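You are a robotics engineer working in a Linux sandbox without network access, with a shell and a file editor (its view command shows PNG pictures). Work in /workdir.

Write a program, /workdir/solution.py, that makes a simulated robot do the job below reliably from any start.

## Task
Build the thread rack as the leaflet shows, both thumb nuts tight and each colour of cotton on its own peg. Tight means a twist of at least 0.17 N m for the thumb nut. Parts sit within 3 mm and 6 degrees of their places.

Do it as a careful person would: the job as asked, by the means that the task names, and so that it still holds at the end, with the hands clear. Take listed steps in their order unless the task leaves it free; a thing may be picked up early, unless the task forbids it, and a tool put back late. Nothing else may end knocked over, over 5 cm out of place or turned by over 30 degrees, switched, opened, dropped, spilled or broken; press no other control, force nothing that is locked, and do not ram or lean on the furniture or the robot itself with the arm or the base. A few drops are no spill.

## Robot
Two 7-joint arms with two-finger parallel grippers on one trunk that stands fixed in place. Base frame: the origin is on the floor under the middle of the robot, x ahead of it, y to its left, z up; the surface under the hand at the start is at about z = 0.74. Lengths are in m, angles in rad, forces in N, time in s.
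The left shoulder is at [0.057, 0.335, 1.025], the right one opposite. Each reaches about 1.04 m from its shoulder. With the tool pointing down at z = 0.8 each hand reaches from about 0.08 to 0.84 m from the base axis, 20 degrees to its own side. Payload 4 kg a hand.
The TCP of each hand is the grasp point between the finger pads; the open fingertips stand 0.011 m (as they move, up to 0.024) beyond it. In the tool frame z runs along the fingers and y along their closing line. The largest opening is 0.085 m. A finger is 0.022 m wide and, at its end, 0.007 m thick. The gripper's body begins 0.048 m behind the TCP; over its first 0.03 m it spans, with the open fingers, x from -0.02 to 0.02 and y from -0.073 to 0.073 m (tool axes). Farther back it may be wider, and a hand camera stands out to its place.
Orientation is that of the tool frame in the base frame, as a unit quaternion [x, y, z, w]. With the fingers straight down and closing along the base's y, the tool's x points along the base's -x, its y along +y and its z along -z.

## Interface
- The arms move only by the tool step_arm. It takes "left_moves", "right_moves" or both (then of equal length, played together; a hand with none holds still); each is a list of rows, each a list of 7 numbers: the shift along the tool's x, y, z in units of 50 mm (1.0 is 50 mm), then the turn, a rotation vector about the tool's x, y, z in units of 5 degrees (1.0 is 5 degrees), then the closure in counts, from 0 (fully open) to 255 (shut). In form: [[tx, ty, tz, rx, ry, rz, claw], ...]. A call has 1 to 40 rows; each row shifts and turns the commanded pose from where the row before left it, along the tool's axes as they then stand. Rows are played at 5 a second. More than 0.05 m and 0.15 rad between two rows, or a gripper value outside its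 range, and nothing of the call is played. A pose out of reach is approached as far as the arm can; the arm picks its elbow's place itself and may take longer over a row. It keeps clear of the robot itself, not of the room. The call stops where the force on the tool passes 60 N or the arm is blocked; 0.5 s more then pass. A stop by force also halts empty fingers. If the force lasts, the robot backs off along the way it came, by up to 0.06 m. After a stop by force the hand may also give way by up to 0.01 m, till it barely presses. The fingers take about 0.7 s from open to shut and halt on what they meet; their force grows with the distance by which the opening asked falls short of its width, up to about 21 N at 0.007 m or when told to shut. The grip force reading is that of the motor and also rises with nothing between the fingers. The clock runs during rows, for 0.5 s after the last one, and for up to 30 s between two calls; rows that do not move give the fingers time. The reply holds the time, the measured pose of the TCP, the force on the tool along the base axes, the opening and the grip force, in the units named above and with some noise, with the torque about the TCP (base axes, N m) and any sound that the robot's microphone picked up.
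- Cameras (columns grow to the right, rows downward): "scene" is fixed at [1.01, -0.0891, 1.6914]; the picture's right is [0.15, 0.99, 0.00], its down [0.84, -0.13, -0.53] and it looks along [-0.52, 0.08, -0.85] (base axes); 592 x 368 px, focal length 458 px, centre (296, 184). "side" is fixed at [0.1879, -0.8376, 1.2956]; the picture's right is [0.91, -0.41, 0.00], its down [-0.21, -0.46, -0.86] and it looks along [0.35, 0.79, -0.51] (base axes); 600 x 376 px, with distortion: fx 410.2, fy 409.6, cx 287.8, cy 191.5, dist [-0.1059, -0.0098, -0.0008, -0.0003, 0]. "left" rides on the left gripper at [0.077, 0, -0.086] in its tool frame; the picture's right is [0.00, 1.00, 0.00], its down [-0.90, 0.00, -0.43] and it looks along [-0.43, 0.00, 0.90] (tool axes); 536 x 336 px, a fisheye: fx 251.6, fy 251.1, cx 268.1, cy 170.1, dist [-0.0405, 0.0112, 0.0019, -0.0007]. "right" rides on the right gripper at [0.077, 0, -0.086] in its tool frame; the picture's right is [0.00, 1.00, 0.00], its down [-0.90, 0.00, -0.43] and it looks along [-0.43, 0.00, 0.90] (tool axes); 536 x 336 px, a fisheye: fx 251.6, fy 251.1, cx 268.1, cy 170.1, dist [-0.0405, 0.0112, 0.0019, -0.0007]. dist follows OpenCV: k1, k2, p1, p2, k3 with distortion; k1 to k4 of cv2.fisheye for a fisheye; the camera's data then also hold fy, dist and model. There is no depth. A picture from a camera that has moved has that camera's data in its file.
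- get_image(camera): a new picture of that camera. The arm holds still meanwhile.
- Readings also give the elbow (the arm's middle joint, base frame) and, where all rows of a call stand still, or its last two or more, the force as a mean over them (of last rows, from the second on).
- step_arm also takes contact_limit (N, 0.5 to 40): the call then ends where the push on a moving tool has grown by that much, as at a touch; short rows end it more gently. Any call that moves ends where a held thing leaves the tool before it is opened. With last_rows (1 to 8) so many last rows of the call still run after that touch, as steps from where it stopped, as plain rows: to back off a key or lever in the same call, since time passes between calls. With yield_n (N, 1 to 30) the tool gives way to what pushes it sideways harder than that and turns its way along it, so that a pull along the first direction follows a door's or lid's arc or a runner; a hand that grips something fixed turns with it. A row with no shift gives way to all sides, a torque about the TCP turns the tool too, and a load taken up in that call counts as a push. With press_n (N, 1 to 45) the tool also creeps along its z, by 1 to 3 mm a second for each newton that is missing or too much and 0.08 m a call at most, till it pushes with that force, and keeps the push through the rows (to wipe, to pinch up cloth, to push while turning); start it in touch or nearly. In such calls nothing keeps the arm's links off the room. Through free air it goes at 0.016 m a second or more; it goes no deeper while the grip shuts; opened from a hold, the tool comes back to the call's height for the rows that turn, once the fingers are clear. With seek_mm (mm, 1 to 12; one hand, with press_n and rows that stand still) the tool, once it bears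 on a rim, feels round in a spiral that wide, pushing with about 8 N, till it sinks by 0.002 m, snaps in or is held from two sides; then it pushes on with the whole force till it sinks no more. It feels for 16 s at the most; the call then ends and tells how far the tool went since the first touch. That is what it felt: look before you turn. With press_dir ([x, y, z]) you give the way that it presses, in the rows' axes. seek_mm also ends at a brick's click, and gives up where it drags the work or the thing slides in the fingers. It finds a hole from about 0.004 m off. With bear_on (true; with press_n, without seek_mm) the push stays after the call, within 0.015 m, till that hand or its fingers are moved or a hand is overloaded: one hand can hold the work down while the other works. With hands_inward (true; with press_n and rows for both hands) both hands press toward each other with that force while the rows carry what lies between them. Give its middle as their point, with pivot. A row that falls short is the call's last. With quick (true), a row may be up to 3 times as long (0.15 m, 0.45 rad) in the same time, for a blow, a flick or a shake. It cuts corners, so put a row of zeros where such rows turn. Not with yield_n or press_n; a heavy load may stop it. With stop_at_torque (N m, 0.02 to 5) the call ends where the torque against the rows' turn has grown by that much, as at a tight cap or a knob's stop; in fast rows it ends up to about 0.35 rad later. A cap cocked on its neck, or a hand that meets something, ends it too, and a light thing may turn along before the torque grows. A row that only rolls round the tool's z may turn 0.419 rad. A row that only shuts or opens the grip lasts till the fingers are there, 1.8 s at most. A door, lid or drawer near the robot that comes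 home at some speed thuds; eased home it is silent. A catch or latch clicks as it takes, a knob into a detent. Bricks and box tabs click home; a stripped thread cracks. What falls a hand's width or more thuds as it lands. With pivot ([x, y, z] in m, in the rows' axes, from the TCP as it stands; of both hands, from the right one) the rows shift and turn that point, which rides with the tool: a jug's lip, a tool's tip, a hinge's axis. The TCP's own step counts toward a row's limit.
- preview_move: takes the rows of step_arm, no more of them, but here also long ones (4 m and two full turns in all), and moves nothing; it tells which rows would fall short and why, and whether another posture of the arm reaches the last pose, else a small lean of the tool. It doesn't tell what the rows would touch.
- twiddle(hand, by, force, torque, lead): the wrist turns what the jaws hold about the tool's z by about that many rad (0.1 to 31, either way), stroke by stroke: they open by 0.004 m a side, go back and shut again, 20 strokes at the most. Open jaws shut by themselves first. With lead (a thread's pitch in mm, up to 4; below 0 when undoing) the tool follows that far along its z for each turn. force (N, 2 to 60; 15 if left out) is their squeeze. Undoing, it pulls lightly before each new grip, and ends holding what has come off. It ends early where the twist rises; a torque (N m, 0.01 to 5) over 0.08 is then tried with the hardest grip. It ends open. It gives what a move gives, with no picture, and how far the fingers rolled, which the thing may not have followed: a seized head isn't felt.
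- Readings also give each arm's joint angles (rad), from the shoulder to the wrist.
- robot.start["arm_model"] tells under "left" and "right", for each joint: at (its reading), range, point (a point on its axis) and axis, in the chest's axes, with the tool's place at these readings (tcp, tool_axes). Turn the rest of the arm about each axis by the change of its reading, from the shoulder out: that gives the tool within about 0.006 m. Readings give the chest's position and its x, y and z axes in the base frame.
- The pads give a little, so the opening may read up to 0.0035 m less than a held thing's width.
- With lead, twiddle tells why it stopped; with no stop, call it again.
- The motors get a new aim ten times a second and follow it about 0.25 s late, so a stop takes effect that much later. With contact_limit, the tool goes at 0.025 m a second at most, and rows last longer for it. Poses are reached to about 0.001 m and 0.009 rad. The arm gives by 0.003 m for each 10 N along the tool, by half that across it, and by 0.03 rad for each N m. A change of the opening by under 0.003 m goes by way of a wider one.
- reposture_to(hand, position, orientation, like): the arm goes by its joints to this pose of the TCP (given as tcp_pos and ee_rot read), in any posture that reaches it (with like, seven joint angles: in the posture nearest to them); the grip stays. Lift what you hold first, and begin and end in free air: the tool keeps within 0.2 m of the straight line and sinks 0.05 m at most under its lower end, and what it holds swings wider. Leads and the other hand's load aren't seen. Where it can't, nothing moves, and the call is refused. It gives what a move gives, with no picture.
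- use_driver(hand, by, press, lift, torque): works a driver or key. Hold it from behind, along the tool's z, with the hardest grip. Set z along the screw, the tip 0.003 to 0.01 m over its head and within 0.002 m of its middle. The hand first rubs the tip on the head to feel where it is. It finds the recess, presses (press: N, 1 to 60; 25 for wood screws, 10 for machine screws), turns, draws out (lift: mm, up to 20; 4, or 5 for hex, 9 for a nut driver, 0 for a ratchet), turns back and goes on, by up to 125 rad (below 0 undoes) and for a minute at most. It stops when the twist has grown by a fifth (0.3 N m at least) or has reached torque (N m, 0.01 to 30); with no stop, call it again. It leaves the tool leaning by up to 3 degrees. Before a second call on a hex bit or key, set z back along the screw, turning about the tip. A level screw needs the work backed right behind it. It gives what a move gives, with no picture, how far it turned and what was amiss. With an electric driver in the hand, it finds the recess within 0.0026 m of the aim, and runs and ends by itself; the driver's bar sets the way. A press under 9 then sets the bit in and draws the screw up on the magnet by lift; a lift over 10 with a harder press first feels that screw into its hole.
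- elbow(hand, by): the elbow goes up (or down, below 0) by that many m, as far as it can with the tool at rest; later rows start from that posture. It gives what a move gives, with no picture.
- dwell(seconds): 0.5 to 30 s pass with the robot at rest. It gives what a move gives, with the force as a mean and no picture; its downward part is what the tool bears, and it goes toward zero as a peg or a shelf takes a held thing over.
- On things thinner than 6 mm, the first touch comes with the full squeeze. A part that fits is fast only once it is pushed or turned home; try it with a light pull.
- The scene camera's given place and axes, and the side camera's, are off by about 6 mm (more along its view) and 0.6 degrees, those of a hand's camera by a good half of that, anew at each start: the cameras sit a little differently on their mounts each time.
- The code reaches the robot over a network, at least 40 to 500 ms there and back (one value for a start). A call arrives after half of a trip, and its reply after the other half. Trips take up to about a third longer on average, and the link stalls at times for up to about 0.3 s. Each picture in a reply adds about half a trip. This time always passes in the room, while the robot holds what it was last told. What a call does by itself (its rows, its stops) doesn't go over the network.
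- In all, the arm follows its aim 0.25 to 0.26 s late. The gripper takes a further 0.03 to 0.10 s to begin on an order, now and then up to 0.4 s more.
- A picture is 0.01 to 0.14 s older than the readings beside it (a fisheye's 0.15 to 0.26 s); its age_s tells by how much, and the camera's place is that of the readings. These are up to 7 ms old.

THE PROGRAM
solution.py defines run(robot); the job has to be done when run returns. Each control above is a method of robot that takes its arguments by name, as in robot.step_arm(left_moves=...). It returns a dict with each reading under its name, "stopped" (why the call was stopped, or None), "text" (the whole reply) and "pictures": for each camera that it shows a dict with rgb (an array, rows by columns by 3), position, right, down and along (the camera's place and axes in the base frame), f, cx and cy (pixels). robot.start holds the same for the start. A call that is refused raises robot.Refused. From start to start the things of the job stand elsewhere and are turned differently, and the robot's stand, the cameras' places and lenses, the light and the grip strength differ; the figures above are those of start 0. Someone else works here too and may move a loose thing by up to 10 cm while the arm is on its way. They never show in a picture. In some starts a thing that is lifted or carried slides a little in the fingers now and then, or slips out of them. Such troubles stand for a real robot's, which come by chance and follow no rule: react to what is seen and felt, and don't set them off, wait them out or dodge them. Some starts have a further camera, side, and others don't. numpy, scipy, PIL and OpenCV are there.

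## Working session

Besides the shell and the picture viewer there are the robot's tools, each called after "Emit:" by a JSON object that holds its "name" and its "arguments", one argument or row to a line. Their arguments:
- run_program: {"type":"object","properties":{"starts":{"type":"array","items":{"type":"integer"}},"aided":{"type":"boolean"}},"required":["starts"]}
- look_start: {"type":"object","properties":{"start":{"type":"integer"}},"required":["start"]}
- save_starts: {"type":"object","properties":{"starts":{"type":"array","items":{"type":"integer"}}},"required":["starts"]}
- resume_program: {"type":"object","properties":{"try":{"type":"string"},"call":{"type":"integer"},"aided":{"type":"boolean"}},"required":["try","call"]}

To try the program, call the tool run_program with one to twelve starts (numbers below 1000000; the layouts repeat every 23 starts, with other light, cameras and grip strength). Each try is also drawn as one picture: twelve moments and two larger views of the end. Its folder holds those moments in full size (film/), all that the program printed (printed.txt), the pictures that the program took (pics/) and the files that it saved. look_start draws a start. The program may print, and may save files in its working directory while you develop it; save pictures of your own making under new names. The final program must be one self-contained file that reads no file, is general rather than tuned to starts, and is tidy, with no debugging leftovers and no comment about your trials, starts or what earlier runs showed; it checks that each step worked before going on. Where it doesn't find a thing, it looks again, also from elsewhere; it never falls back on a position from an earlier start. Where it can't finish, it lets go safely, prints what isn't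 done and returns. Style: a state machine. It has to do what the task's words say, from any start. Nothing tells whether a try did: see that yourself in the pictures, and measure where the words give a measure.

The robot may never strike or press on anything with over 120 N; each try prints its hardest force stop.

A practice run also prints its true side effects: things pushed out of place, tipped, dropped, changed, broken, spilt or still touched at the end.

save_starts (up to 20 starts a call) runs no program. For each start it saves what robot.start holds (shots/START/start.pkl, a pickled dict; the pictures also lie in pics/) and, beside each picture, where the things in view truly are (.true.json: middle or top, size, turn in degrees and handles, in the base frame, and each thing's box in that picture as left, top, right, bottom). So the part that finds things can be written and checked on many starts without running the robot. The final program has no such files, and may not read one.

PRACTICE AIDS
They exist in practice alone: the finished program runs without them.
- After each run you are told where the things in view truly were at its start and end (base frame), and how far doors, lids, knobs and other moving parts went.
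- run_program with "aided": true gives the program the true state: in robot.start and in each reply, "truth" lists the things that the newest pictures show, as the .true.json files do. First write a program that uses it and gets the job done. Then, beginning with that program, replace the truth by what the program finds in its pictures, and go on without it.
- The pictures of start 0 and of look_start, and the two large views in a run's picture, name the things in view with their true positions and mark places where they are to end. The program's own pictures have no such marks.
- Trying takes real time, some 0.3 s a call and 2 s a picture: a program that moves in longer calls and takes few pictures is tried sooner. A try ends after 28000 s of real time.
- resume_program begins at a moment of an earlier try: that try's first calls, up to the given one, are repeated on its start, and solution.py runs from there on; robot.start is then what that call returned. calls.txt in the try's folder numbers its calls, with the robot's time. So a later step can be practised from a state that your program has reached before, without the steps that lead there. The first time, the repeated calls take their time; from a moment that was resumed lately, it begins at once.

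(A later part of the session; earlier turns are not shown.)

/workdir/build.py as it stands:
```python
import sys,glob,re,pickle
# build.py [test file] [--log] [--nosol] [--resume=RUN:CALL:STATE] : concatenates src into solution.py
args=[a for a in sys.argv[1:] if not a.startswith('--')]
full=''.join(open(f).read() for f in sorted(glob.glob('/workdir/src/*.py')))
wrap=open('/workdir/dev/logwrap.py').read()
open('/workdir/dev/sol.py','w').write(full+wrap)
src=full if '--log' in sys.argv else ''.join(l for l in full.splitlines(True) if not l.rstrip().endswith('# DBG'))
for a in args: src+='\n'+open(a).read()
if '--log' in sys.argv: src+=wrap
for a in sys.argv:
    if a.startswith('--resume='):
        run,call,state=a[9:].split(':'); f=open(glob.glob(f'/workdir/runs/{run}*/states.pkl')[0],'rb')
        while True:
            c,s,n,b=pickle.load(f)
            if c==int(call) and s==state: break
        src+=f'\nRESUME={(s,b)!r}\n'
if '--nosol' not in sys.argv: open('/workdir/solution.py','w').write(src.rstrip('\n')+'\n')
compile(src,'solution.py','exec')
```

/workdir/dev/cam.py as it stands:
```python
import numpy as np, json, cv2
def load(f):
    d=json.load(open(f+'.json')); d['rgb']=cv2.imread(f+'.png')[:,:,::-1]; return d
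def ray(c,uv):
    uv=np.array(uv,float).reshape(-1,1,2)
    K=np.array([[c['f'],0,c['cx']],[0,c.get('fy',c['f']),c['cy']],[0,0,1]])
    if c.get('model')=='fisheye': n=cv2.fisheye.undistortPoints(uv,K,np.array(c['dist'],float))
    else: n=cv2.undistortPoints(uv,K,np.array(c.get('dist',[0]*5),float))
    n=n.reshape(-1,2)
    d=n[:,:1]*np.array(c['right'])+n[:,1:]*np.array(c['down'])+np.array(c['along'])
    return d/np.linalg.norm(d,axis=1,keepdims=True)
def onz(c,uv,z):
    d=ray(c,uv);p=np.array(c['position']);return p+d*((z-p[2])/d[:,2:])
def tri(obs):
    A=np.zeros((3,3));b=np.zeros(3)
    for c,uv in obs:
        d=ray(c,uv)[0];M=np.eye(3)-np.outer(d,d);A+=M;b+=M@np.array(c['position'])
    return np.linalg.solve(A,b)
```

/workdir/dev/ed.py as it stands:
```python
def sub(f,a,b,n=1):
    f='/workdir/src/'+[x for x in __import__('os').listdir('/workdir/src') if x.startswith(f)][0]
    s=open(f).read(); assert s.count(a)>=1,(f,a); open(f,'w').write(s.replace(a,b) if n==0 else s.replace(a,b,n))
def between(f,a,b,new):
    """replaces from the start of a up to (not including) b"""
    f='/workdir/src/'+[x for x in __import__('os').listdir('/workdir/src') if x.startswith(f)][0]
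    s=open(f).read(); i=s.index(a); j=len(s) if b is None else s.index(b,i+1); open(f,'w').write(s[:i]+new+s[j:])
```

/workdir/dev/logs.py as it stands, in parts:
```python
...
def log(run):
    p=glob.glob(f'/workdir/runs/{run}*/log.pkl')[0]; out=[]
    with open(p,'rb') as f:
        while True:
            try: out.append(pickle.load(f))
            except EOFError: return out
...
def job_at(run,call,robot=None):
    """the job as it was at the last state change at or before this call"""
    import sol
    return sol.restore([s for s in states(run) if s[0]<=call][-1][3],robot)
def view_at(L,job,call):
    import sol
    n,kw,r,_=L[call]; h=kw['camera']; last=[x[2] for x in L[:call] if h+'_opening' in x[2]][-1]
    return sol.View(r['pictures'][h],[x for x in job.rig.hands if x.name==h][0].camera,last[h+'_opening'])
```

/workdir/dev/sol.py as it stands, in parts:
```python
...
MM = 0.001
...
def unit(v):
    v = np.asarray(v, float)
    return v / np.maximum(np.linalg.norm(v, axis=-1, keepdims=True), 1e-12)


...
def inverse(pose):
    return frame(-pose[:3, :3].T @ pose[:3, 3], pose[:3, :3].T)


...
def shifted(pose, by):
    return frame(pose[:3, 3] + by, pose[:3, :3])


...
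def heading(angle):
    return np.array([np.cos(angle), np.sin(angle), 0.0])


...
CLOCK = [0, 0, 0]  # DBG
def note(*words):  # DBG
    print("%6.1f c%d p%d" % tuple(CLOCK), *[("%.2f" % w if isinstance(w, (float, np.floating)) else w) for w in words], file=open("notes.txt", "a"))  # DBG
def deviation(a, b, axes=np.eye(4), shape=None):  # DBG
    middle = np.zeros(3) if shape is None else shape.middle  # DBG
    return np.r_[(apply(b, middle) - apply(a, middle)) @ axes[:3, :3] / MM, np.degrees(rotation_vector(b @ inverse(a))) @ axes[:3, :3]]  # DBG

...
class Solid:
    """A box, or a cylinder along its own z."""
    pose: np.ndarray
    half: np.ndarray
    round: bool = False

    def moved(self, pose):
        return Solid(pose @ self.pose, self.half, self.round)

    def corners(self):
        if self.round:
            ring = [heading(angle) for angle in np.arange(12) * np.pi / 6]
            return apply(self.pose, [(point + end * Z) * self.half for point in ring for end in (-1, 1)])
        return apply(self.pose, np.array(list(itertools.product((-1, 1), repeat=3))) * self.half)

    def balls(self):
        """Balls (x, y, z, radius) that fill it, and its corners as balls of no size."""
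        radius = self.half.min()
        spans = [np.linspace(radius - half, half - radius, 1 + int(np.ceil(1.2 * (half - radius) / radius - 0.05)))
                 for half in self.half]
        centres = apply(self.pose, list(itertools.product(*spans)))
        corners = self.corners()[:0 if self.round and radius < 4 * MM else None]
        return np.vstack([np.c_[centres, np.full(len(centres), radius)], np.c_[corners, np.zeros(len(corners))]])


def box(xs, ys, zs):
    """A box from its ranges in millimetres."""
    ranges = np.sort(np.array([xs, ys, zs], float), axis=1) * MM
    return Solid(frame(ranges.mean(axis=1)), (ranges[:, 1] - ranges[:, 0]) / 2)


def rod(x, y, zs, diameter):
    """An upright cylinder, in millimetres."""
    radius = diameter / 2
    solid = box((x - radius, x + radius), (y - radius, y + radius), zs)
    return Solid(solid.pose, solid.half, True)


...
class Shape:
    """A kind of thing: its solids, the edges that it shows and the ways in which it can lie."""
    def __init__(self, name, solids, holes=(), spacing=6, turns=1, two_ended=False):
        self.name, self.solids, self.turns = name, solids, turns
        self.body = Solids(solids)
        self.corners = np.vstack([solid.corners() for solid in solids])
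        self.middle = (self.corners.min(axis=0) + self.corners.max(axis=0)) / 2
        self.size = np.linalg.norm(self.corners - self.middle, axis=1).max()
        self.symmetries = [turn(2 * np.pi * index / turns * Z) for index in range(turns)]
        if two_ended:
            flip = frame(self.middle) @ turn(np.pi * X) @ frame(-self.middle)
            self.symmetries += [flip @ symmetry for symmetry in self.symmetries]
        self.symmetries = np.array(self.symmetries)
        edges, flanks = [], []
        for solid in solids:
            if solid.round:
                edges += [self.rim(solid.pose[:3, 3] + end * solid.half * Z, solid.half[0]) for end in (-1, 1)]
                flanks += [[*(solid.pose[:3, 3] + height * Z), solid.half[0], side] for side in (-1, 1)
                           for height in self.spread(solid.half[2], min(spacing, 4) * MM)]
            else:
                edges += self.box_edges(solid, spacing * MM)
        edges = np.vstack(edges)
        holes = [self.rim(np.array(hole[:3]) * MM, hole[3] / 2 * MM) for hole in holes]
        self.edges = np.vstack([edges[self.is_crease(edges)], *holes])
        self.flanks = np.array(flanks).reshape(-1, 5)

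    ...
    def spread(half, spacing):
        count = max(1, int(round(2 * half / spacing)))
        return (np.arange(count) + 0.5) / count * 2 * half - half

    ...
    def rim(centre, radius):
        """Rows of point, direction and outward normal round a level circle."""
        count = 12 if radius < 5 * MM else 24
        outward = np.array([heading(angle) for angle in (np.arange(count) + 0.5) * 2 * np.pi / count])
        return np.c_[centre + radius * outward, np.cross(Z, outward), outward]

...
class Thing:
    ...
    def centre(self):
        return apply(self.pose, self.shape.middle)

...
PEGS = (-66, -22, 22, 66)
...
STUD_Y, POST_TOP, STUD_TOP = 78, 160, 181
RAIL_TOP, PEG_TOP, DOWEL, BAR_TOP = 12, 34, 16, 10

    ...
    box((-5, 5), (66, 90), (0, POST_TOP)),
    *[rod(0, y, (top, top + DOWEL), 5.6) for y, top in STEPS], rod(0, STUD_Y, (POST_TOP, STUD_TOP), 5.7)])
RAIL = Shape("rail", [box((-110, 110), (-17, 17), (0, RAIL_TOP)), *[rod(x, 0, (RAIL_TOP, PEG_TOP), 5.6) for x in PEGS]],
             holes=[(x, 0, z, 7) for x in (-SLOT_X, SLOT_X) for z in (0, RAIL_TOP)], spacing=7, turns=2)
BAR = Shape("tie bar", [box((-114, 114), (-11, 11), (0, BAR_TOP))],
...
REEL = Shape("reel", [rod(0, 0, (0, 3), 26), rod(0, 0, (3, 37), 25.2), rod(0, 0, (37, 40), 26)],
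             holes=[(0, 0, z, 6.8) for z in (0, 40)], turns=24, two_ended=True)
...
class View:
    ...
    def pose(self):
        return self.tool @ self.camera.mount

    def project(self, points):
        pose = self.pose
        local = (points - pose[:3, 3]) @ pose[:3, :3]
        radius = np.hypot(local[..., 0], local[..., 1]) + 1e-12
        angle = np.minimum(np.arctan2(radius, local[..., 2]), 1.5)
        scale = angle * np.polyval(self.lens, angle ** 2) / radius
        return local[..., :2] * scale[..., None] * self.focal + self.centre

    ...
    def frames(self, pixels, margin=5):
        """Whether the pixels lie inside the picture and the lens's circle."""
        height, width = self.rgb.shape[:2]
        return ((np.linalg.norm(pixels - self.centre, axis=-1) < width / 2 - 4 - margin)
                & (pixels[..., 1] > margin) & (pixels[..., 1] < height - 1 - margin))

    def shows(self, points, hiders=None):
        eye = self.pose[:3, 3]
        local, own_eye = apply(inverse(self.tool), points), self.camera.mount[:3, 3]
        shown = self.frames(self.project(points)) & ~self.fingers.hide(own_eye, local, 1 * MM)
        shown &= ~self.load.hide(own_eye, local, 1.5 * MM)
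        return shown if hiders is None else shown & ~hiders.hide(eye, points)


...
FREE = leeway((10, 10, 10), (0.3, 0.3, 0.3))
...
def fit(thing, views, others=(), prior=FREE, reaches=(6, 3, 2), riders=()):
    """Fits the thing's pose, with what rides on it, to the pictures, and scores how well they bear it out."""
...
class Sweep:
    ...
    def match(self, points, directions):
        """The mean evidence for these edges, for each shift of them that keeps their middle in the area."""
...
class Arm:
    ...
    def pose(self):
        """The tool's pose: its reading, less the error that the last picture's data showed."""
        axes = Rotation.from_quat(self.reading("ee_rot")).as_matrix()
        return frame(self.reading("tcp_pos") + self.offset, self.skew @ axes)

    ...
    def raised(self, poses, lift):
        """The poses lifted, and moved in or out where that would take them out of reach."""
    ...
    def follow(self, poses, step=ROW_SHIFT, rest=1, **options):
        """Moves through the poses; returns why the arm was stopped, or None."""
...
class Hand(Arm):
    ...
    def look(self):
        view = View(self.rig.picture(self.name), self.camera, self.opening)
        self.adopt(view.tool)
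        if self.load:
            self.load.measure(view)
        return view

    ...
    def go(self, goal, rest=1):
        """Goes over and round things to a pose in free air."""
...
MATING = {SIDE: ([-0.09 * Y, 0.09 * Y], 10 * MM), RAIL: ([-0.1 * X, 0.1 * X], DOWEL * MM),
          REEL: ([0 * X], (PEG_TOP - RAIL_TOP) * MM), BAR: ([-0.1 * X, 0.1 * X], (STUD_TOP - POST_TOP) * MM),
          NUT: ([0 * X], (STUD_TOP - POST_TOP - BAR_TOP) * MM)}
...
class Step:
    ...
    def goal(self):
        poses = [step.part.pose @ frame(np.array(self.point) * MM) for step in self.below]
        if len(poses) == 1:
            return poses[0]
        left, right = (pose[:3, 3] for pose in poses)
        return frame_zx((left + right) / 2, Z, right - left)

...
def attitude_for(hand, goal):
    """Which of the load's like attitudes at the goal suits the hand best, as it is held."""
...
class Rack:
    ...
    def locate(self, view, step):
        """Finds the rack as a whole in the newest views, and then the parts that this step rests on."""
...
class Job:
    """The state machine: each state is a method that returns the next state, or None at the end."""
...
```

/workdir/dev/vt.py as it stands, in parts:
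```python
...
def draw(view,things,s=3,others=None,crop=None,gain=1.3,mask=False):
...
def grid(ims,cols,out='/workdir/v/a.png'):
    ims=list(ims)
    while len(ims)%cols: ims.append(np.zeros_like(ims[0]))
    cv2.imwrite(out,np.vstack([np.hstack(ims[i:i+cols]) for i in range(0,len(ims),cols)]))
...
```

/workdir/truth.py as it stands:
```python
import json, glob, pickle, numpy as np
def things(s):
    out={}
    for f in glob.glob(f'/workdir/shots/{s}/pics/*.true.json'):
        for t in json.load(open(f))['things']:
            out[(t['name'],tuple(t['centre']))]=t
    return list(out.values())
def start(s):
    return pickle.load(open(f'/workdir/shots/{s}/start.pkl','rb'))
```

View /workdir/v/a.png

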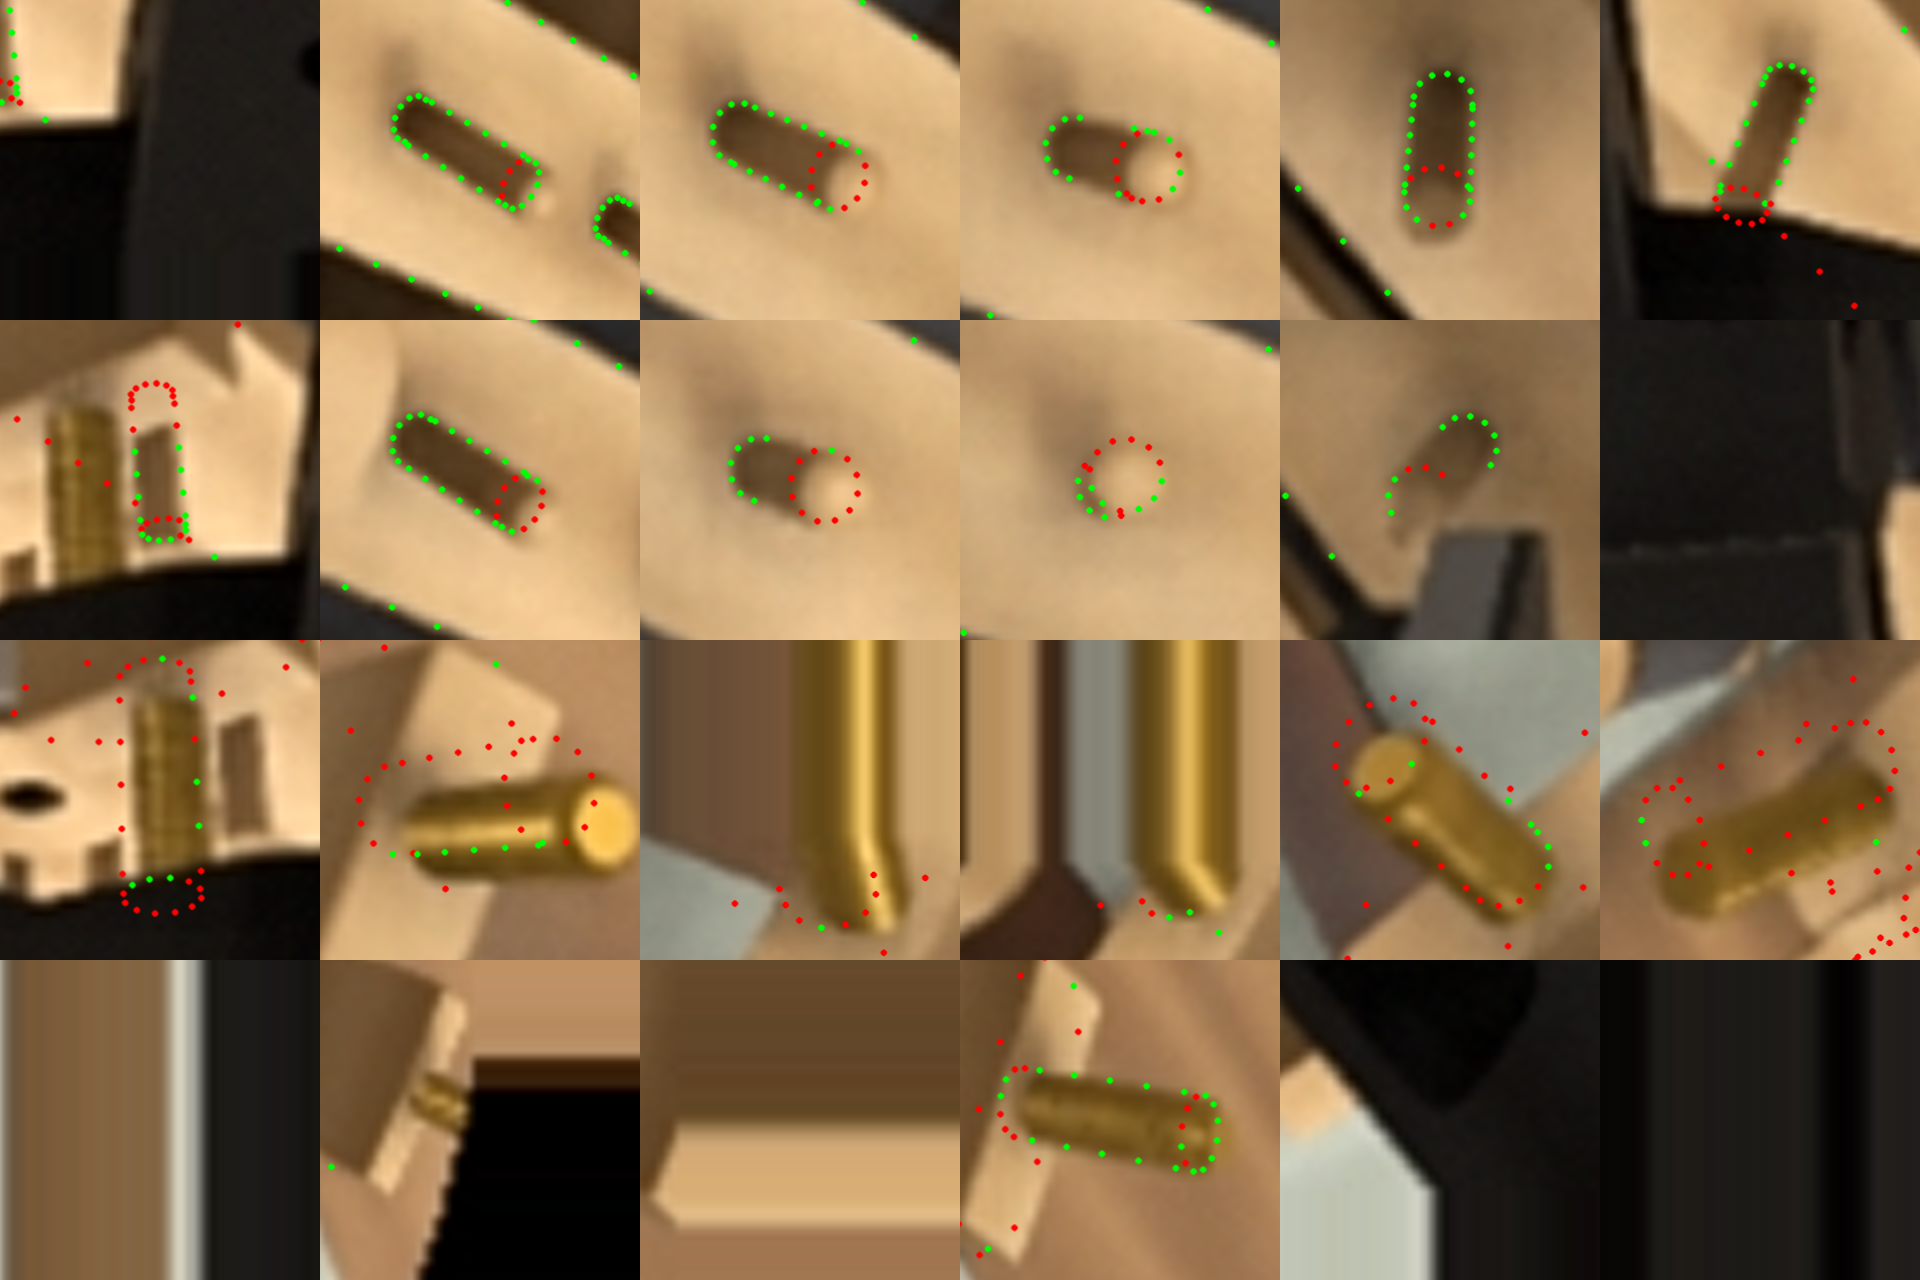

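```bash
cd /workdir
cd dev && python3 - <<'E'
from ed import *
sub('10','''    """A box, or a cylinder along its own z."""
    pose: np.ndarray
    half: np.ndarray
    round: bool = False
''','''    """A box, or a cylinder along its own z; a domed one shows no rim at its top."""
    pose: np.ndarray
    half: np.ndarray
    round: bool = False
    domed: bool = False
''')
sub('10','''def rod(x, y, zs, diameter):''','''def rod(x, y, zs, diameter, domed=False):''')
sub('10','''    return Solid(solid.pose, solid.half, True)''','''    return Solid(solid.pose, solid.half, True, domed)''')
sub('20','''                edges += [self.rim(solid.pose[:3, 3] + end * solid.half * Z, solid.half[0]) for end in (-1, 1)]
                flanks += [[*(solid.pose[:3, 3] + height * Z), solid.half[0], side] for side in (-1, 1)
                           for height in self.spread(solid.half[2], min(spacing, 4) * MM)]''',
'''                centre, (radius, _, half) = solid.pose[:3, 3], solid.half
                edges += [self.rim(centre + end * half * Z, radius) for end in ((-1,) if solid.domed else (-1, 1))]
                flanks += [[*(centre + height * Z), radius, side] for height in self.spread(half, min(spacing, 4) * MM)
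                           for side in (-1, 1) if height < half - solid.domed * radius]''')
sub('20','RAIL_TOP, PEG_TOP, DOWEL, BAR_TOP = 12, 34, 16, 10','RAIL_TOP, PEG_TOP, DOWEL, BAR_TOP = 12, 38, 19, 10')
sub('20','rod(0, y, (top, top + DOWEL), 5.6)','rod(0, y, (top, top + DOWEL), 5.6, True)')
sub('20','''RAIL = Shape("rail", [box((-110, 110), (-17, 17), (0, RAIL_TOP)), *[rod(x, 0, (RAIL_TOP, PEG_TOP), 5.6) for x in PEGS]],''','''RAIL = Shape("rail", [box((-110, 110), (-17, 17), (0, RAIL_TOP)),
                      *[rod(x, 0, (RAIL_TOP, PEG_TOP), 5.6, True) for x in PEGS]],''')
E
cat > t8.py <<'E'
def extra(hand):
    return [l[:110] for l in hand.rig.reply['text'].split('\n') if not re.match(r"(left|right|time|chest)[_ ]",l)]
def place(self):
    hand,step,rack=self.move.hand,self.step,self.rack
    load, depth = hand.load, MATING[step.shape][1]
    attitude = attitude_for(hand, step.goal)
    target=lambda: step.goal @ attitude @ inverse(load.hold)
    hand.go(hand.raised(shifted(target(), depth * Z)[None], 0.03)[0])
    rack.locate(hand.look(), step)
    down=lambda: (-hand.pose[2,:3]).tolist()
    offs=[(0,0),(1,0),(-1,0),(0,1),(0,-1),(2,0),(-2,0),(0,2),(0,-2)]
    for method in ('F','Y','P'):
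        for off in offs:
            hand.follow([shifted(target(),(depth+12*MM)*Z)],5*MM)
            import builtins; keep=note; globals()['note']=lambda *a: None
            rack.locate(hand.look(), step); globals()['note']=keep
            aim=shifted(target(),step.goal[:3,:3]@np.r_[off,0]*MM)
            hand.follow([shifted(aim,(depth+3*MM)*Z)],3*MM); d0=deviation(target(),hand.pose,step.goal)[:3]; t0=CLOCK[0]
            if method=='F': hand.follow([shifted(aim,(depth-9*MM)*Z)],1*MM,contact_limit=8)
            if method=='Y': hand.follow([shifted(aim,(depth-9*MM)*Z)],1*MM,contact_limit=8,yield_n=1)
            if method=='P':
                hand.follow([shifted(aim,(depth+3*MM)*Z+r*MM*heading(i*1.0)) for i,r in enumerate([0,.3,.6,1,1.3,1.6,1.8,1.8,1.8,1.8,1.8,1.8,1,0])],1.2*MM,press_n=2,press_dir=down())
            note('TRY',method,off,'start',d0,'end',deviation(target(),hand.pose,step.goal)[:3],'F',hand.force,'%.1fs'%(CLOCK[0]-t0),extra(hand))
            hand.follow([shifted(hand.aim,(target()[2,3]+depth+4*MM-hand.aim[2,3])*Z)],3*MM)
    return None
Job.place=place
def recovery(self,t): note('TROUBLE',t); return None
Job.recovery=recovery
E
cd .. && python3 build.py dev/t8.py --log --resume=014_start7:563:place
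```

```text
(no output)
```

Emit:
{"name": "resume_program", "arguments": {
  "try": "014_start7",
  "call": 563,
  "aided": true
}}

```text
start 7: the program ran to its end; ended at 1240 s after 137 calls; force stops 0; side effects: tr white is still touched; picture: runs/016_start7/film.png
truly, at the start (base frame, m): rack base middle [0.423, -0.473, 0.753], turned -84.0 degrees; red cotton reel middle [0.603, -0.173, 0.76], turned -89.0 degrees; orange cotton reel middle [0.249, -0.194, 0.776], turned 11.0 degrees; yellow cotton reel middle [0.283, -0.153, 0.776], turned 178.0 degrees; pink cotton reel middle [0.569, -0.258, 0.76], turned -104.0 degrees; green cotton reel middle [0.268, -0.252, 0.776], turned -79.0 degrees; teal cotton reel middle [0.348, -0.224, 0.776], turned 151.0 degrees; blue cotton reel middle [0.229, -0.148, 0.76], turned 144.0 degrees; purple cotton reel middle [0.26, -0.053, 0.76], turned 143.0 degrees; white cotton reel middle [0.526, -0.083, 0.776], turned 97.0 degrees; grey cotton reel middle [0.347, -0.302, 0.776], turned 65.0 degrees; brown cotton reel middle [0.521, -0.247, 0.776], turned -72.0 degrees; black cotton reel middle [0.214, -0.259, 0.76], turned 80.0 degrees; dark tie bar middle [0.45, -0.195, 0.761], turned -90.0 degrees; stepped side middle [0.469, -0.784, 0.836], turned 171.0 degrees; stepped side middle [0.525, -0.793, 0.836], turned 171.0 degrees
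truly, at the end (base frame, m): rack base middle [0.423, -0.473, 0.753], turned -84.0 degrees; red cotton reel middle [0.603, -0.173, 0.76], turned -89.0 degrees; orange cotton reel middle [0.249, -0.194, 0.776], turned 11.0 degrees; yellow cotton reel middle [0.283, -0.153, 0.776], turned 177.0 degrees; pink cotton reel middle [0.569, -0.258, 0.76], turned -104.0 degrees; green cotton reel middle [0.268, -0.252, 0.776], turned -79.0 degrees; teal cotton reel middle [0.348, -0.224, 0.776], turned 151.0 degrees; blue cotton reel middle [0.229, -0.148, 0.76], turned 144.0 degrees; purple cotton reel middle [0.26, -0.053, 0.76], turned 143.0 degrees; white cotton reel middle [0.454, -0.4, 0.902], turned 123.0 degrees; grey cotton reel middle [0.347, -0.302, 0.776], turned 65.0 degrees; brown cotton reel middle [0.521, -0.247, 0.776], turned -73.0 degrees; black cotton reel middle [0.214, -0.259, 0.76], turned 80.0 degrees; dark tie bar middle [0.45, -0.195, 0.761], turned -90.0 degrees; stepped side middle [0.413, -0.373, 0.842], turned -84.0 degrees; stepped side middle [0.435, -0.572, 0.842], turned -84.0 degrees
```

```bash
cd /workdir && ls runs | tail -3 && grep TRY runs/016_start7/notes.txt | cut -c1-260
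```

```text
014_start7
015_start7
016_start7
 991.3 c6 p2 TRY F (0, 0) start [-0.2 -0.4 29. ] end [-0.5  0.4 25.9] F [ 0.  -0.1 -0.2] 2.8s ['stopped in row 9 (right hand): the force on the tool changed by as much as was asked; the commanded pose now l']
1000.6 c11 p3 TRY F (1, 0) start [ 1.9 -0.1 28.3] end [ 0.7 -0.8 17.6] F [ 0.2 -0.7 -0.6] 3.6s []
1010.1 c16 p4 TRY F (-1, 0) start [-0.7 -0.  29.6] end [-0.4  0.1 25.5] F [-0.4 -0.2 -0.6] 3.0s ['stopped in row 10 (right hand): the force on the tool changed by as much as was asked; the commanded pose now ']
1018.9 c21 p5 TRY F (0, 1) start [-0.4  0.8 30. ] end [-0.7  0.6 25.5] F [-1.3 -0.7  0.9] 3.1s ['stopped in row 11 (right hand): the force on the tool changed by as much as was asked; the commanded pose now ']
1028.7 c26 p6 TRY F (0, -1) start [ 0.4  0.2 29.2] end [ 0.3 -1.1 17.3] F [-0.3  0.3  0.8] 3.9s []
1038.9 c31 p7 TRY F (2, 0) start [ 2.6 -0.7 29.4] end [ 1.8 -0.7 17.8] F [ 0.1 -0.4 -0.2] 3.8s []
1048.6 c36 p8 TRY F (-2, 0) start [-1.7  0.  29.6] end [-2.1  0.7 25.5] F [-0.8  0.5  1.8] 3.1s ['stopped in row 11 (right hand): the force on the tool changed by as much as was asked; the commanded pose now ']
1057.5 c41 p9 TRY F (0, 2) start [-0.4  1.8 29.6] end [-0.   2.7 25.5] F [ 0.3  0.2 -0.1] 2.9s ['stopped in row 9 (right hand): the force on the tool changed by as much as was asked; the commanded pose now l']
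1066.7 c46 p10 TRY F (0, -2) start [ 0.6 -2.7 28.5] end [ 0.5 -1.9 17.2] F [-0.1 -0.4 -1.2] 3.5s []
1076.0 c51 p11 TRY Y (0, 0) start [ 0.  -0.5 28.6] end [ 0.1 -0.4 25.3] F [ 0.2 -0.2  0.9] 2.7s ['stopped in row 9 (right hand): the force on the tool changed by as much as was asked; the commanded pose now l']
1084.9 c56 p12 TRY Y (1, 0) start [ 1.3  0.5 29.5] end [ 1.   0.9 25.3] F [ 0.9 -0.1  1.2] 3.0s ['stopped in row 11 (right hand): the force on the tool changed by as much as was asked; the commanded pose now ']
1093.5 c61 p13 TRY Y (-1, 0) start [-2.  -0.2 29.2] end [-1.3  0.2 25.1] F [ 0.2  0.7 -0.1] 3.0s ['stopped in row 10 (right hand): the force on the tool changed by as much as was asked; the commanded pose now ']
1102.0 c66 p14 TRY Y (0, 1) start [ 0.2  1.1 29. ] end [ 0.2  1.2 25.4] F [0.6 0.2 0.3] 2.7s ['stopped in row 9 (right hand): the force on the tool changed by as much as was asked; the commanded pose now l']
1110.7 c71 p15 TRY Y (0, -1) start [-0.8 -1.2 28.8] end [-1.1 -0.9 25.4] F [-0.5 -0.5  0.3] 2.7s ['stopped in row 9 (right hand): the force on the tool changed by as much as was asked; the commanded pose now l']
1119.2 c76 p16 TRY Y (2, 0) start [ 2.8  0.5 28.6] end [ 2.9  0.1 25.7] F [-0.3  0.2  0.7] 2.6s ['stopped in row 8 (right hand): the force on the tool changed by as much as was asked; the commanded pose now l']
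1127.6 c81 p17 TRY Y (-2, 0) start [-3.1  0.8 28.7] end [-3.1  0.9 25.5] F [0.6 0.2 0.8] 2.6s ['stopped in row 9 (right hand): the force on the tool changed by as much as was asked; the commanded pose now l']
1136.3 c86 p18 TRY Y (0, 2) start [ 0.4  2.3 29. ] end [-0.   1.9 25.7] F [-1.  -0.4  0.5] 2.9s ['stopped in row 10 (right hand): the force on the tool changed by as much as was asked; the commanded pose now ']
1145.8 c91 p19 TRY Y (0, -2) start [ 0.8 -1.5 28.3] end [ 0.8 -1.6 17. ] F [ 0.5 -0.2 -1.1] 3.6s []
1156.2 c96 p20 TRY P (0, 0) start [-0.6 -0.2 28.4] end [ 0.5 -0.1 24.8] F [-1.  -0.9  3.1] 4.2s []
1166.1 c101 p21 TRY P (1, 0) start [-0.1  0.1 27.8] end [ 0.8 -0.1 18.4] F [ 0.2 -0.1 -0.2] 4.1s []
1176.5 c106 p22 TRY P (-1, 0) start [-0.9 -0.1 29.6] end [-0.7  0.4 25.6] F [ 0.4 -1.1  3.4] 4.2s []
1186.7 c111 p23 TRY P (0, 1) start [ 0.4  1.3 29.2] end [ 0.6  0.8 25.3] F [-2.3 -0.4  0.7] 4.2s []
1196.6 c116 p24 TRY P (0, -1) start [ 0.3 -0.9 28.8] end [ 0.2 -0.6 19.9] F [0.2 0.2 0.5] 4.2s []
1207.1 c121 p25 TRY P (2, 0) start [ 1.9 -0.6 28.7] end [ 2.4 -0.7 23.9] F [-2.6 -0.8  3.1] 4.2s []
1217.4 c126 p26 TRY P (-2, 0) start [-2.6  0.1 28.9] end [-1.4 -0.5 25.3] F [-0.6 -0.5  2.2] 4.2s []
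1227.4 c131 p27 TRY P (0, 2) start [ 0.7  1.8 28.7] end [ 1.   1.8 25.4] F [-1.  -0.4  2.8] 4.2s []
1237.5 c136 p28 TRY P (0, -2) start [ 0.2 -2.3 28. ] end [ 0.  -2.2 18.2] F [0.  0.  0.5] 4.2s []
```

```bash
cd /workdir
python3 -c "
import json,glob
d=json.load(open(glob.glob('/workdir/shots/7/**/*scene.true.json',recursive=True)[0])); print([t for t in (d if isinstance(d,list) else d['things']) if 'white' in t['name']])"
cat > dev/r3.py <<'E'
from vt import *
from logs import *
L=log('014_start7'); ims=[]
job=job_at('014_start7',563); hand=job.move.hand; load=hand.load
for c in (559,563,565):
    v=view_at(L,job,c)
    if c==559: t=[x for x in job_at('014_start7',557).rig.things if x.colour=='white'][0]; ts=[t,fit(Thing(REEL,t.pose),[v])]
    else: ts=[Thing(REEL,v.tool@load.anchor),Thing(REEL,v.tool@load.hold)]
    for t in ts: ims.append(draw(v,[t],s=6,crop=(t.centre,50),gain=1.5))
grid(ims[0::2]+ims[1::2],3)
E
cd dev && python3 r3.py
```

```text
[{'name': 'white cotton reel', 'centre': [0.526, -0.083, 0.776], 'size': [0.027, 0.025, 0.04], 'yaw': 97.0, 'tilt': 0, 'foot_top_z': [0.756, 0.796], 'box': [253, 98, 263, 114]}]
```

View /workdir/v/a.png

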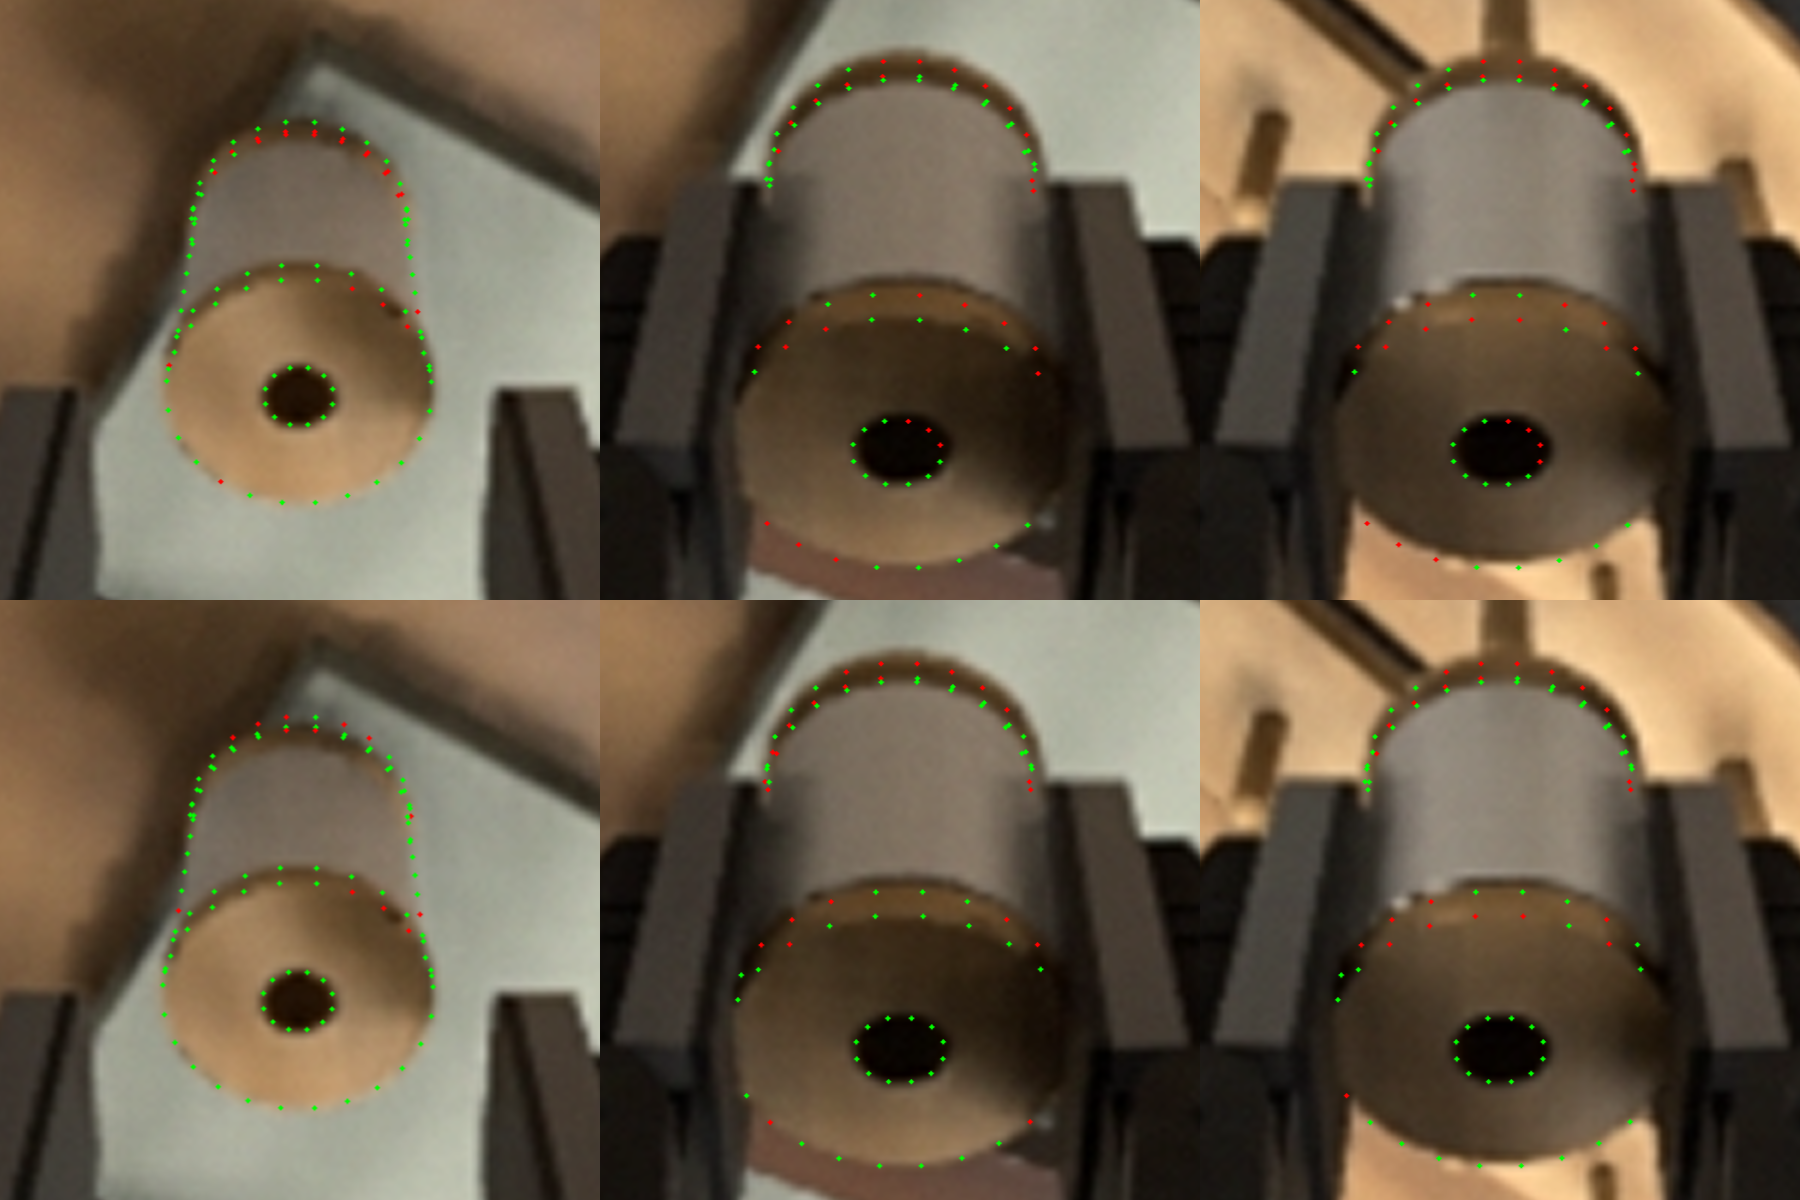

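```bash
cd /workdir/dev && cat > r4.py <<'E'
from vt import *
from logs import *
L=log('014_start7')
job=job_at('014_start7',563); hand=job.move.hand; load=hand.load
pre=[x for x in job_at('014_start7',557).rig.things if x.colour=='white'][0]
def mk(f,D,C,H,T): return Shape("reel",[rod(0,0,(0,f),D),rod(0,0,(f,T-f),C),rod(0,0,(T-f,T),D)],holes=[(0,0,z,H) for z in (0,T)],turns=24,two_ended=True)
V={c:view_at(L,job,c) for c in (559,563,565,567,571)}
def ev(p,show=False):
    sh=mk(*p); s=[]
    for c,v in V.items():
        p0=pre.pose if c==559 else v.tool@load.anchor
        t=fit(Thing(sh,p0),[v],(),FREE,(4,2,2)); s.append(t.score)
        if show: print(c,round(t.score,3),deviation(p0,t.pose,v.tool,sh).round(2))
    return np.mean(s)
p=[3,26,25.2,6.8,40]; ev(p,True)
for it in range(2):
    for k,steps in enumerate(((3,3.5,4,4.5,5),(25.6,26,26.4,26.8),(24,24.4,24.8,25.2,25.6,25.9),(6.8,7,7.2,7.4,7.6))):
        sc=[ev(p[:k]+[s]+p[k+1:]) for s in steps]; p[k]=steps[int(np.argmax(sc))]; print(k,np.round(sc,3),p)
ev(p,True)
E
python3 r4.py
```

```text
559 0.627 [ 1.99  0.04 -2.57 -0.33  0.94  0.  ]
563 0.527 [-0.7   0.13  0.84  0.93 -0.89 -0.  ]
565 0.539 [-1.13  0.24  1.34  0.98 -0.91 -0.  ]
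567 0.539 [-1.14  0.34  1.38  0.51 -0.92 -0.01]
571 0.529 [-1.1   0.32  1.35  0.5  -0.92 -0.01]
0 [0.552 0.558 0.565 0.588 0.608] [5, 26, 25.2, 6.8, 40]
1 [0.608 0.608 0.592 0.57 ] [5, 25.6, 25.2, 6.8, 40]
2 [0.547 0.57  0.598 0.608 0.589 0.6  ] [5, 25.6, 25.2, 6.8, 40]
3 [0.608 0.617 0.622 0.62  0.61 ] [5, 25.6, 25.2, 7.2, 40]
0 [0.575 0.577 0.574 0.593 0.622] [5, 25.6, 25.2, 7.2, 40]
1 [0.622 0.625 0.612 0.595] [5, 26, 25.2, 7.2, 40]
2 [0.538 0.564 0.604 0.625 0.62  0.609] [5, 26, 25.2, 7.2, 40]
3 [0.608 0.618 0.625 0.626 0.619] [5, 26, 25.2, 7.4, 40]
559 0.597 [ 0.26 -0.05 -0.69  0.04  0.18 -0.  ]
563 0.674 [ 0.43  0.36  0.13  0.23  0.64 -0.  ]
565 0.631 [ 0.06  0.37  0.6   0.3   0.85 -0.  ]
567 0.61 [-0.04  0.43  0.7   0.1   0.71  0.  ]
571 0.619 [0.06 0.44 0.57 0.03 0.6  0.  ]
```

```bash
cd /workdir/dev && cat > r5.py <<'E'
from vt import *
from logs import *
L=log('014_start7'); job=job_at('014_start7',557)
reels=[x for x in job.rig.things if x.shape is REEL]; C=[]
for c in range(20,700):
    if L[c][0]=='get_image':
        v=view_at(L,job,c)
        for r in reels:
            if r.colour=='white' and c>560: continue
            d=v.pose[:3,3]-r.centre; 
            if v.shows(r.centre[None])[0] and v.frames(v.project(r.centre),40): C.append((np.linalg.norm(d)+0.25*abs(unit(d)@r.pose[:3,2]),c,r))
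C.sort(key=lambda x:x[0]); ims=[]
for s,c,r in C[:12]:
    ims.append(draw(view_at(L,job,c),[],s=7,crop=(r.centre,32),gain=1.4)); print(c,r,round(s,3))
grid(ims,4)
E
python3 r5.py
```

```text
559 white reel 0.385
142 brown reel 0.393
563 brown reel 0.398
559 brown reel 0.399
563 red reel 0.401
559 red reel 0.401
125 brown reel 0.402
127 brown reel 0.41
135 brown reel 0.41
131 brown reel 0.41
142 teal reel 0.411
139 brown reel 0.411
```

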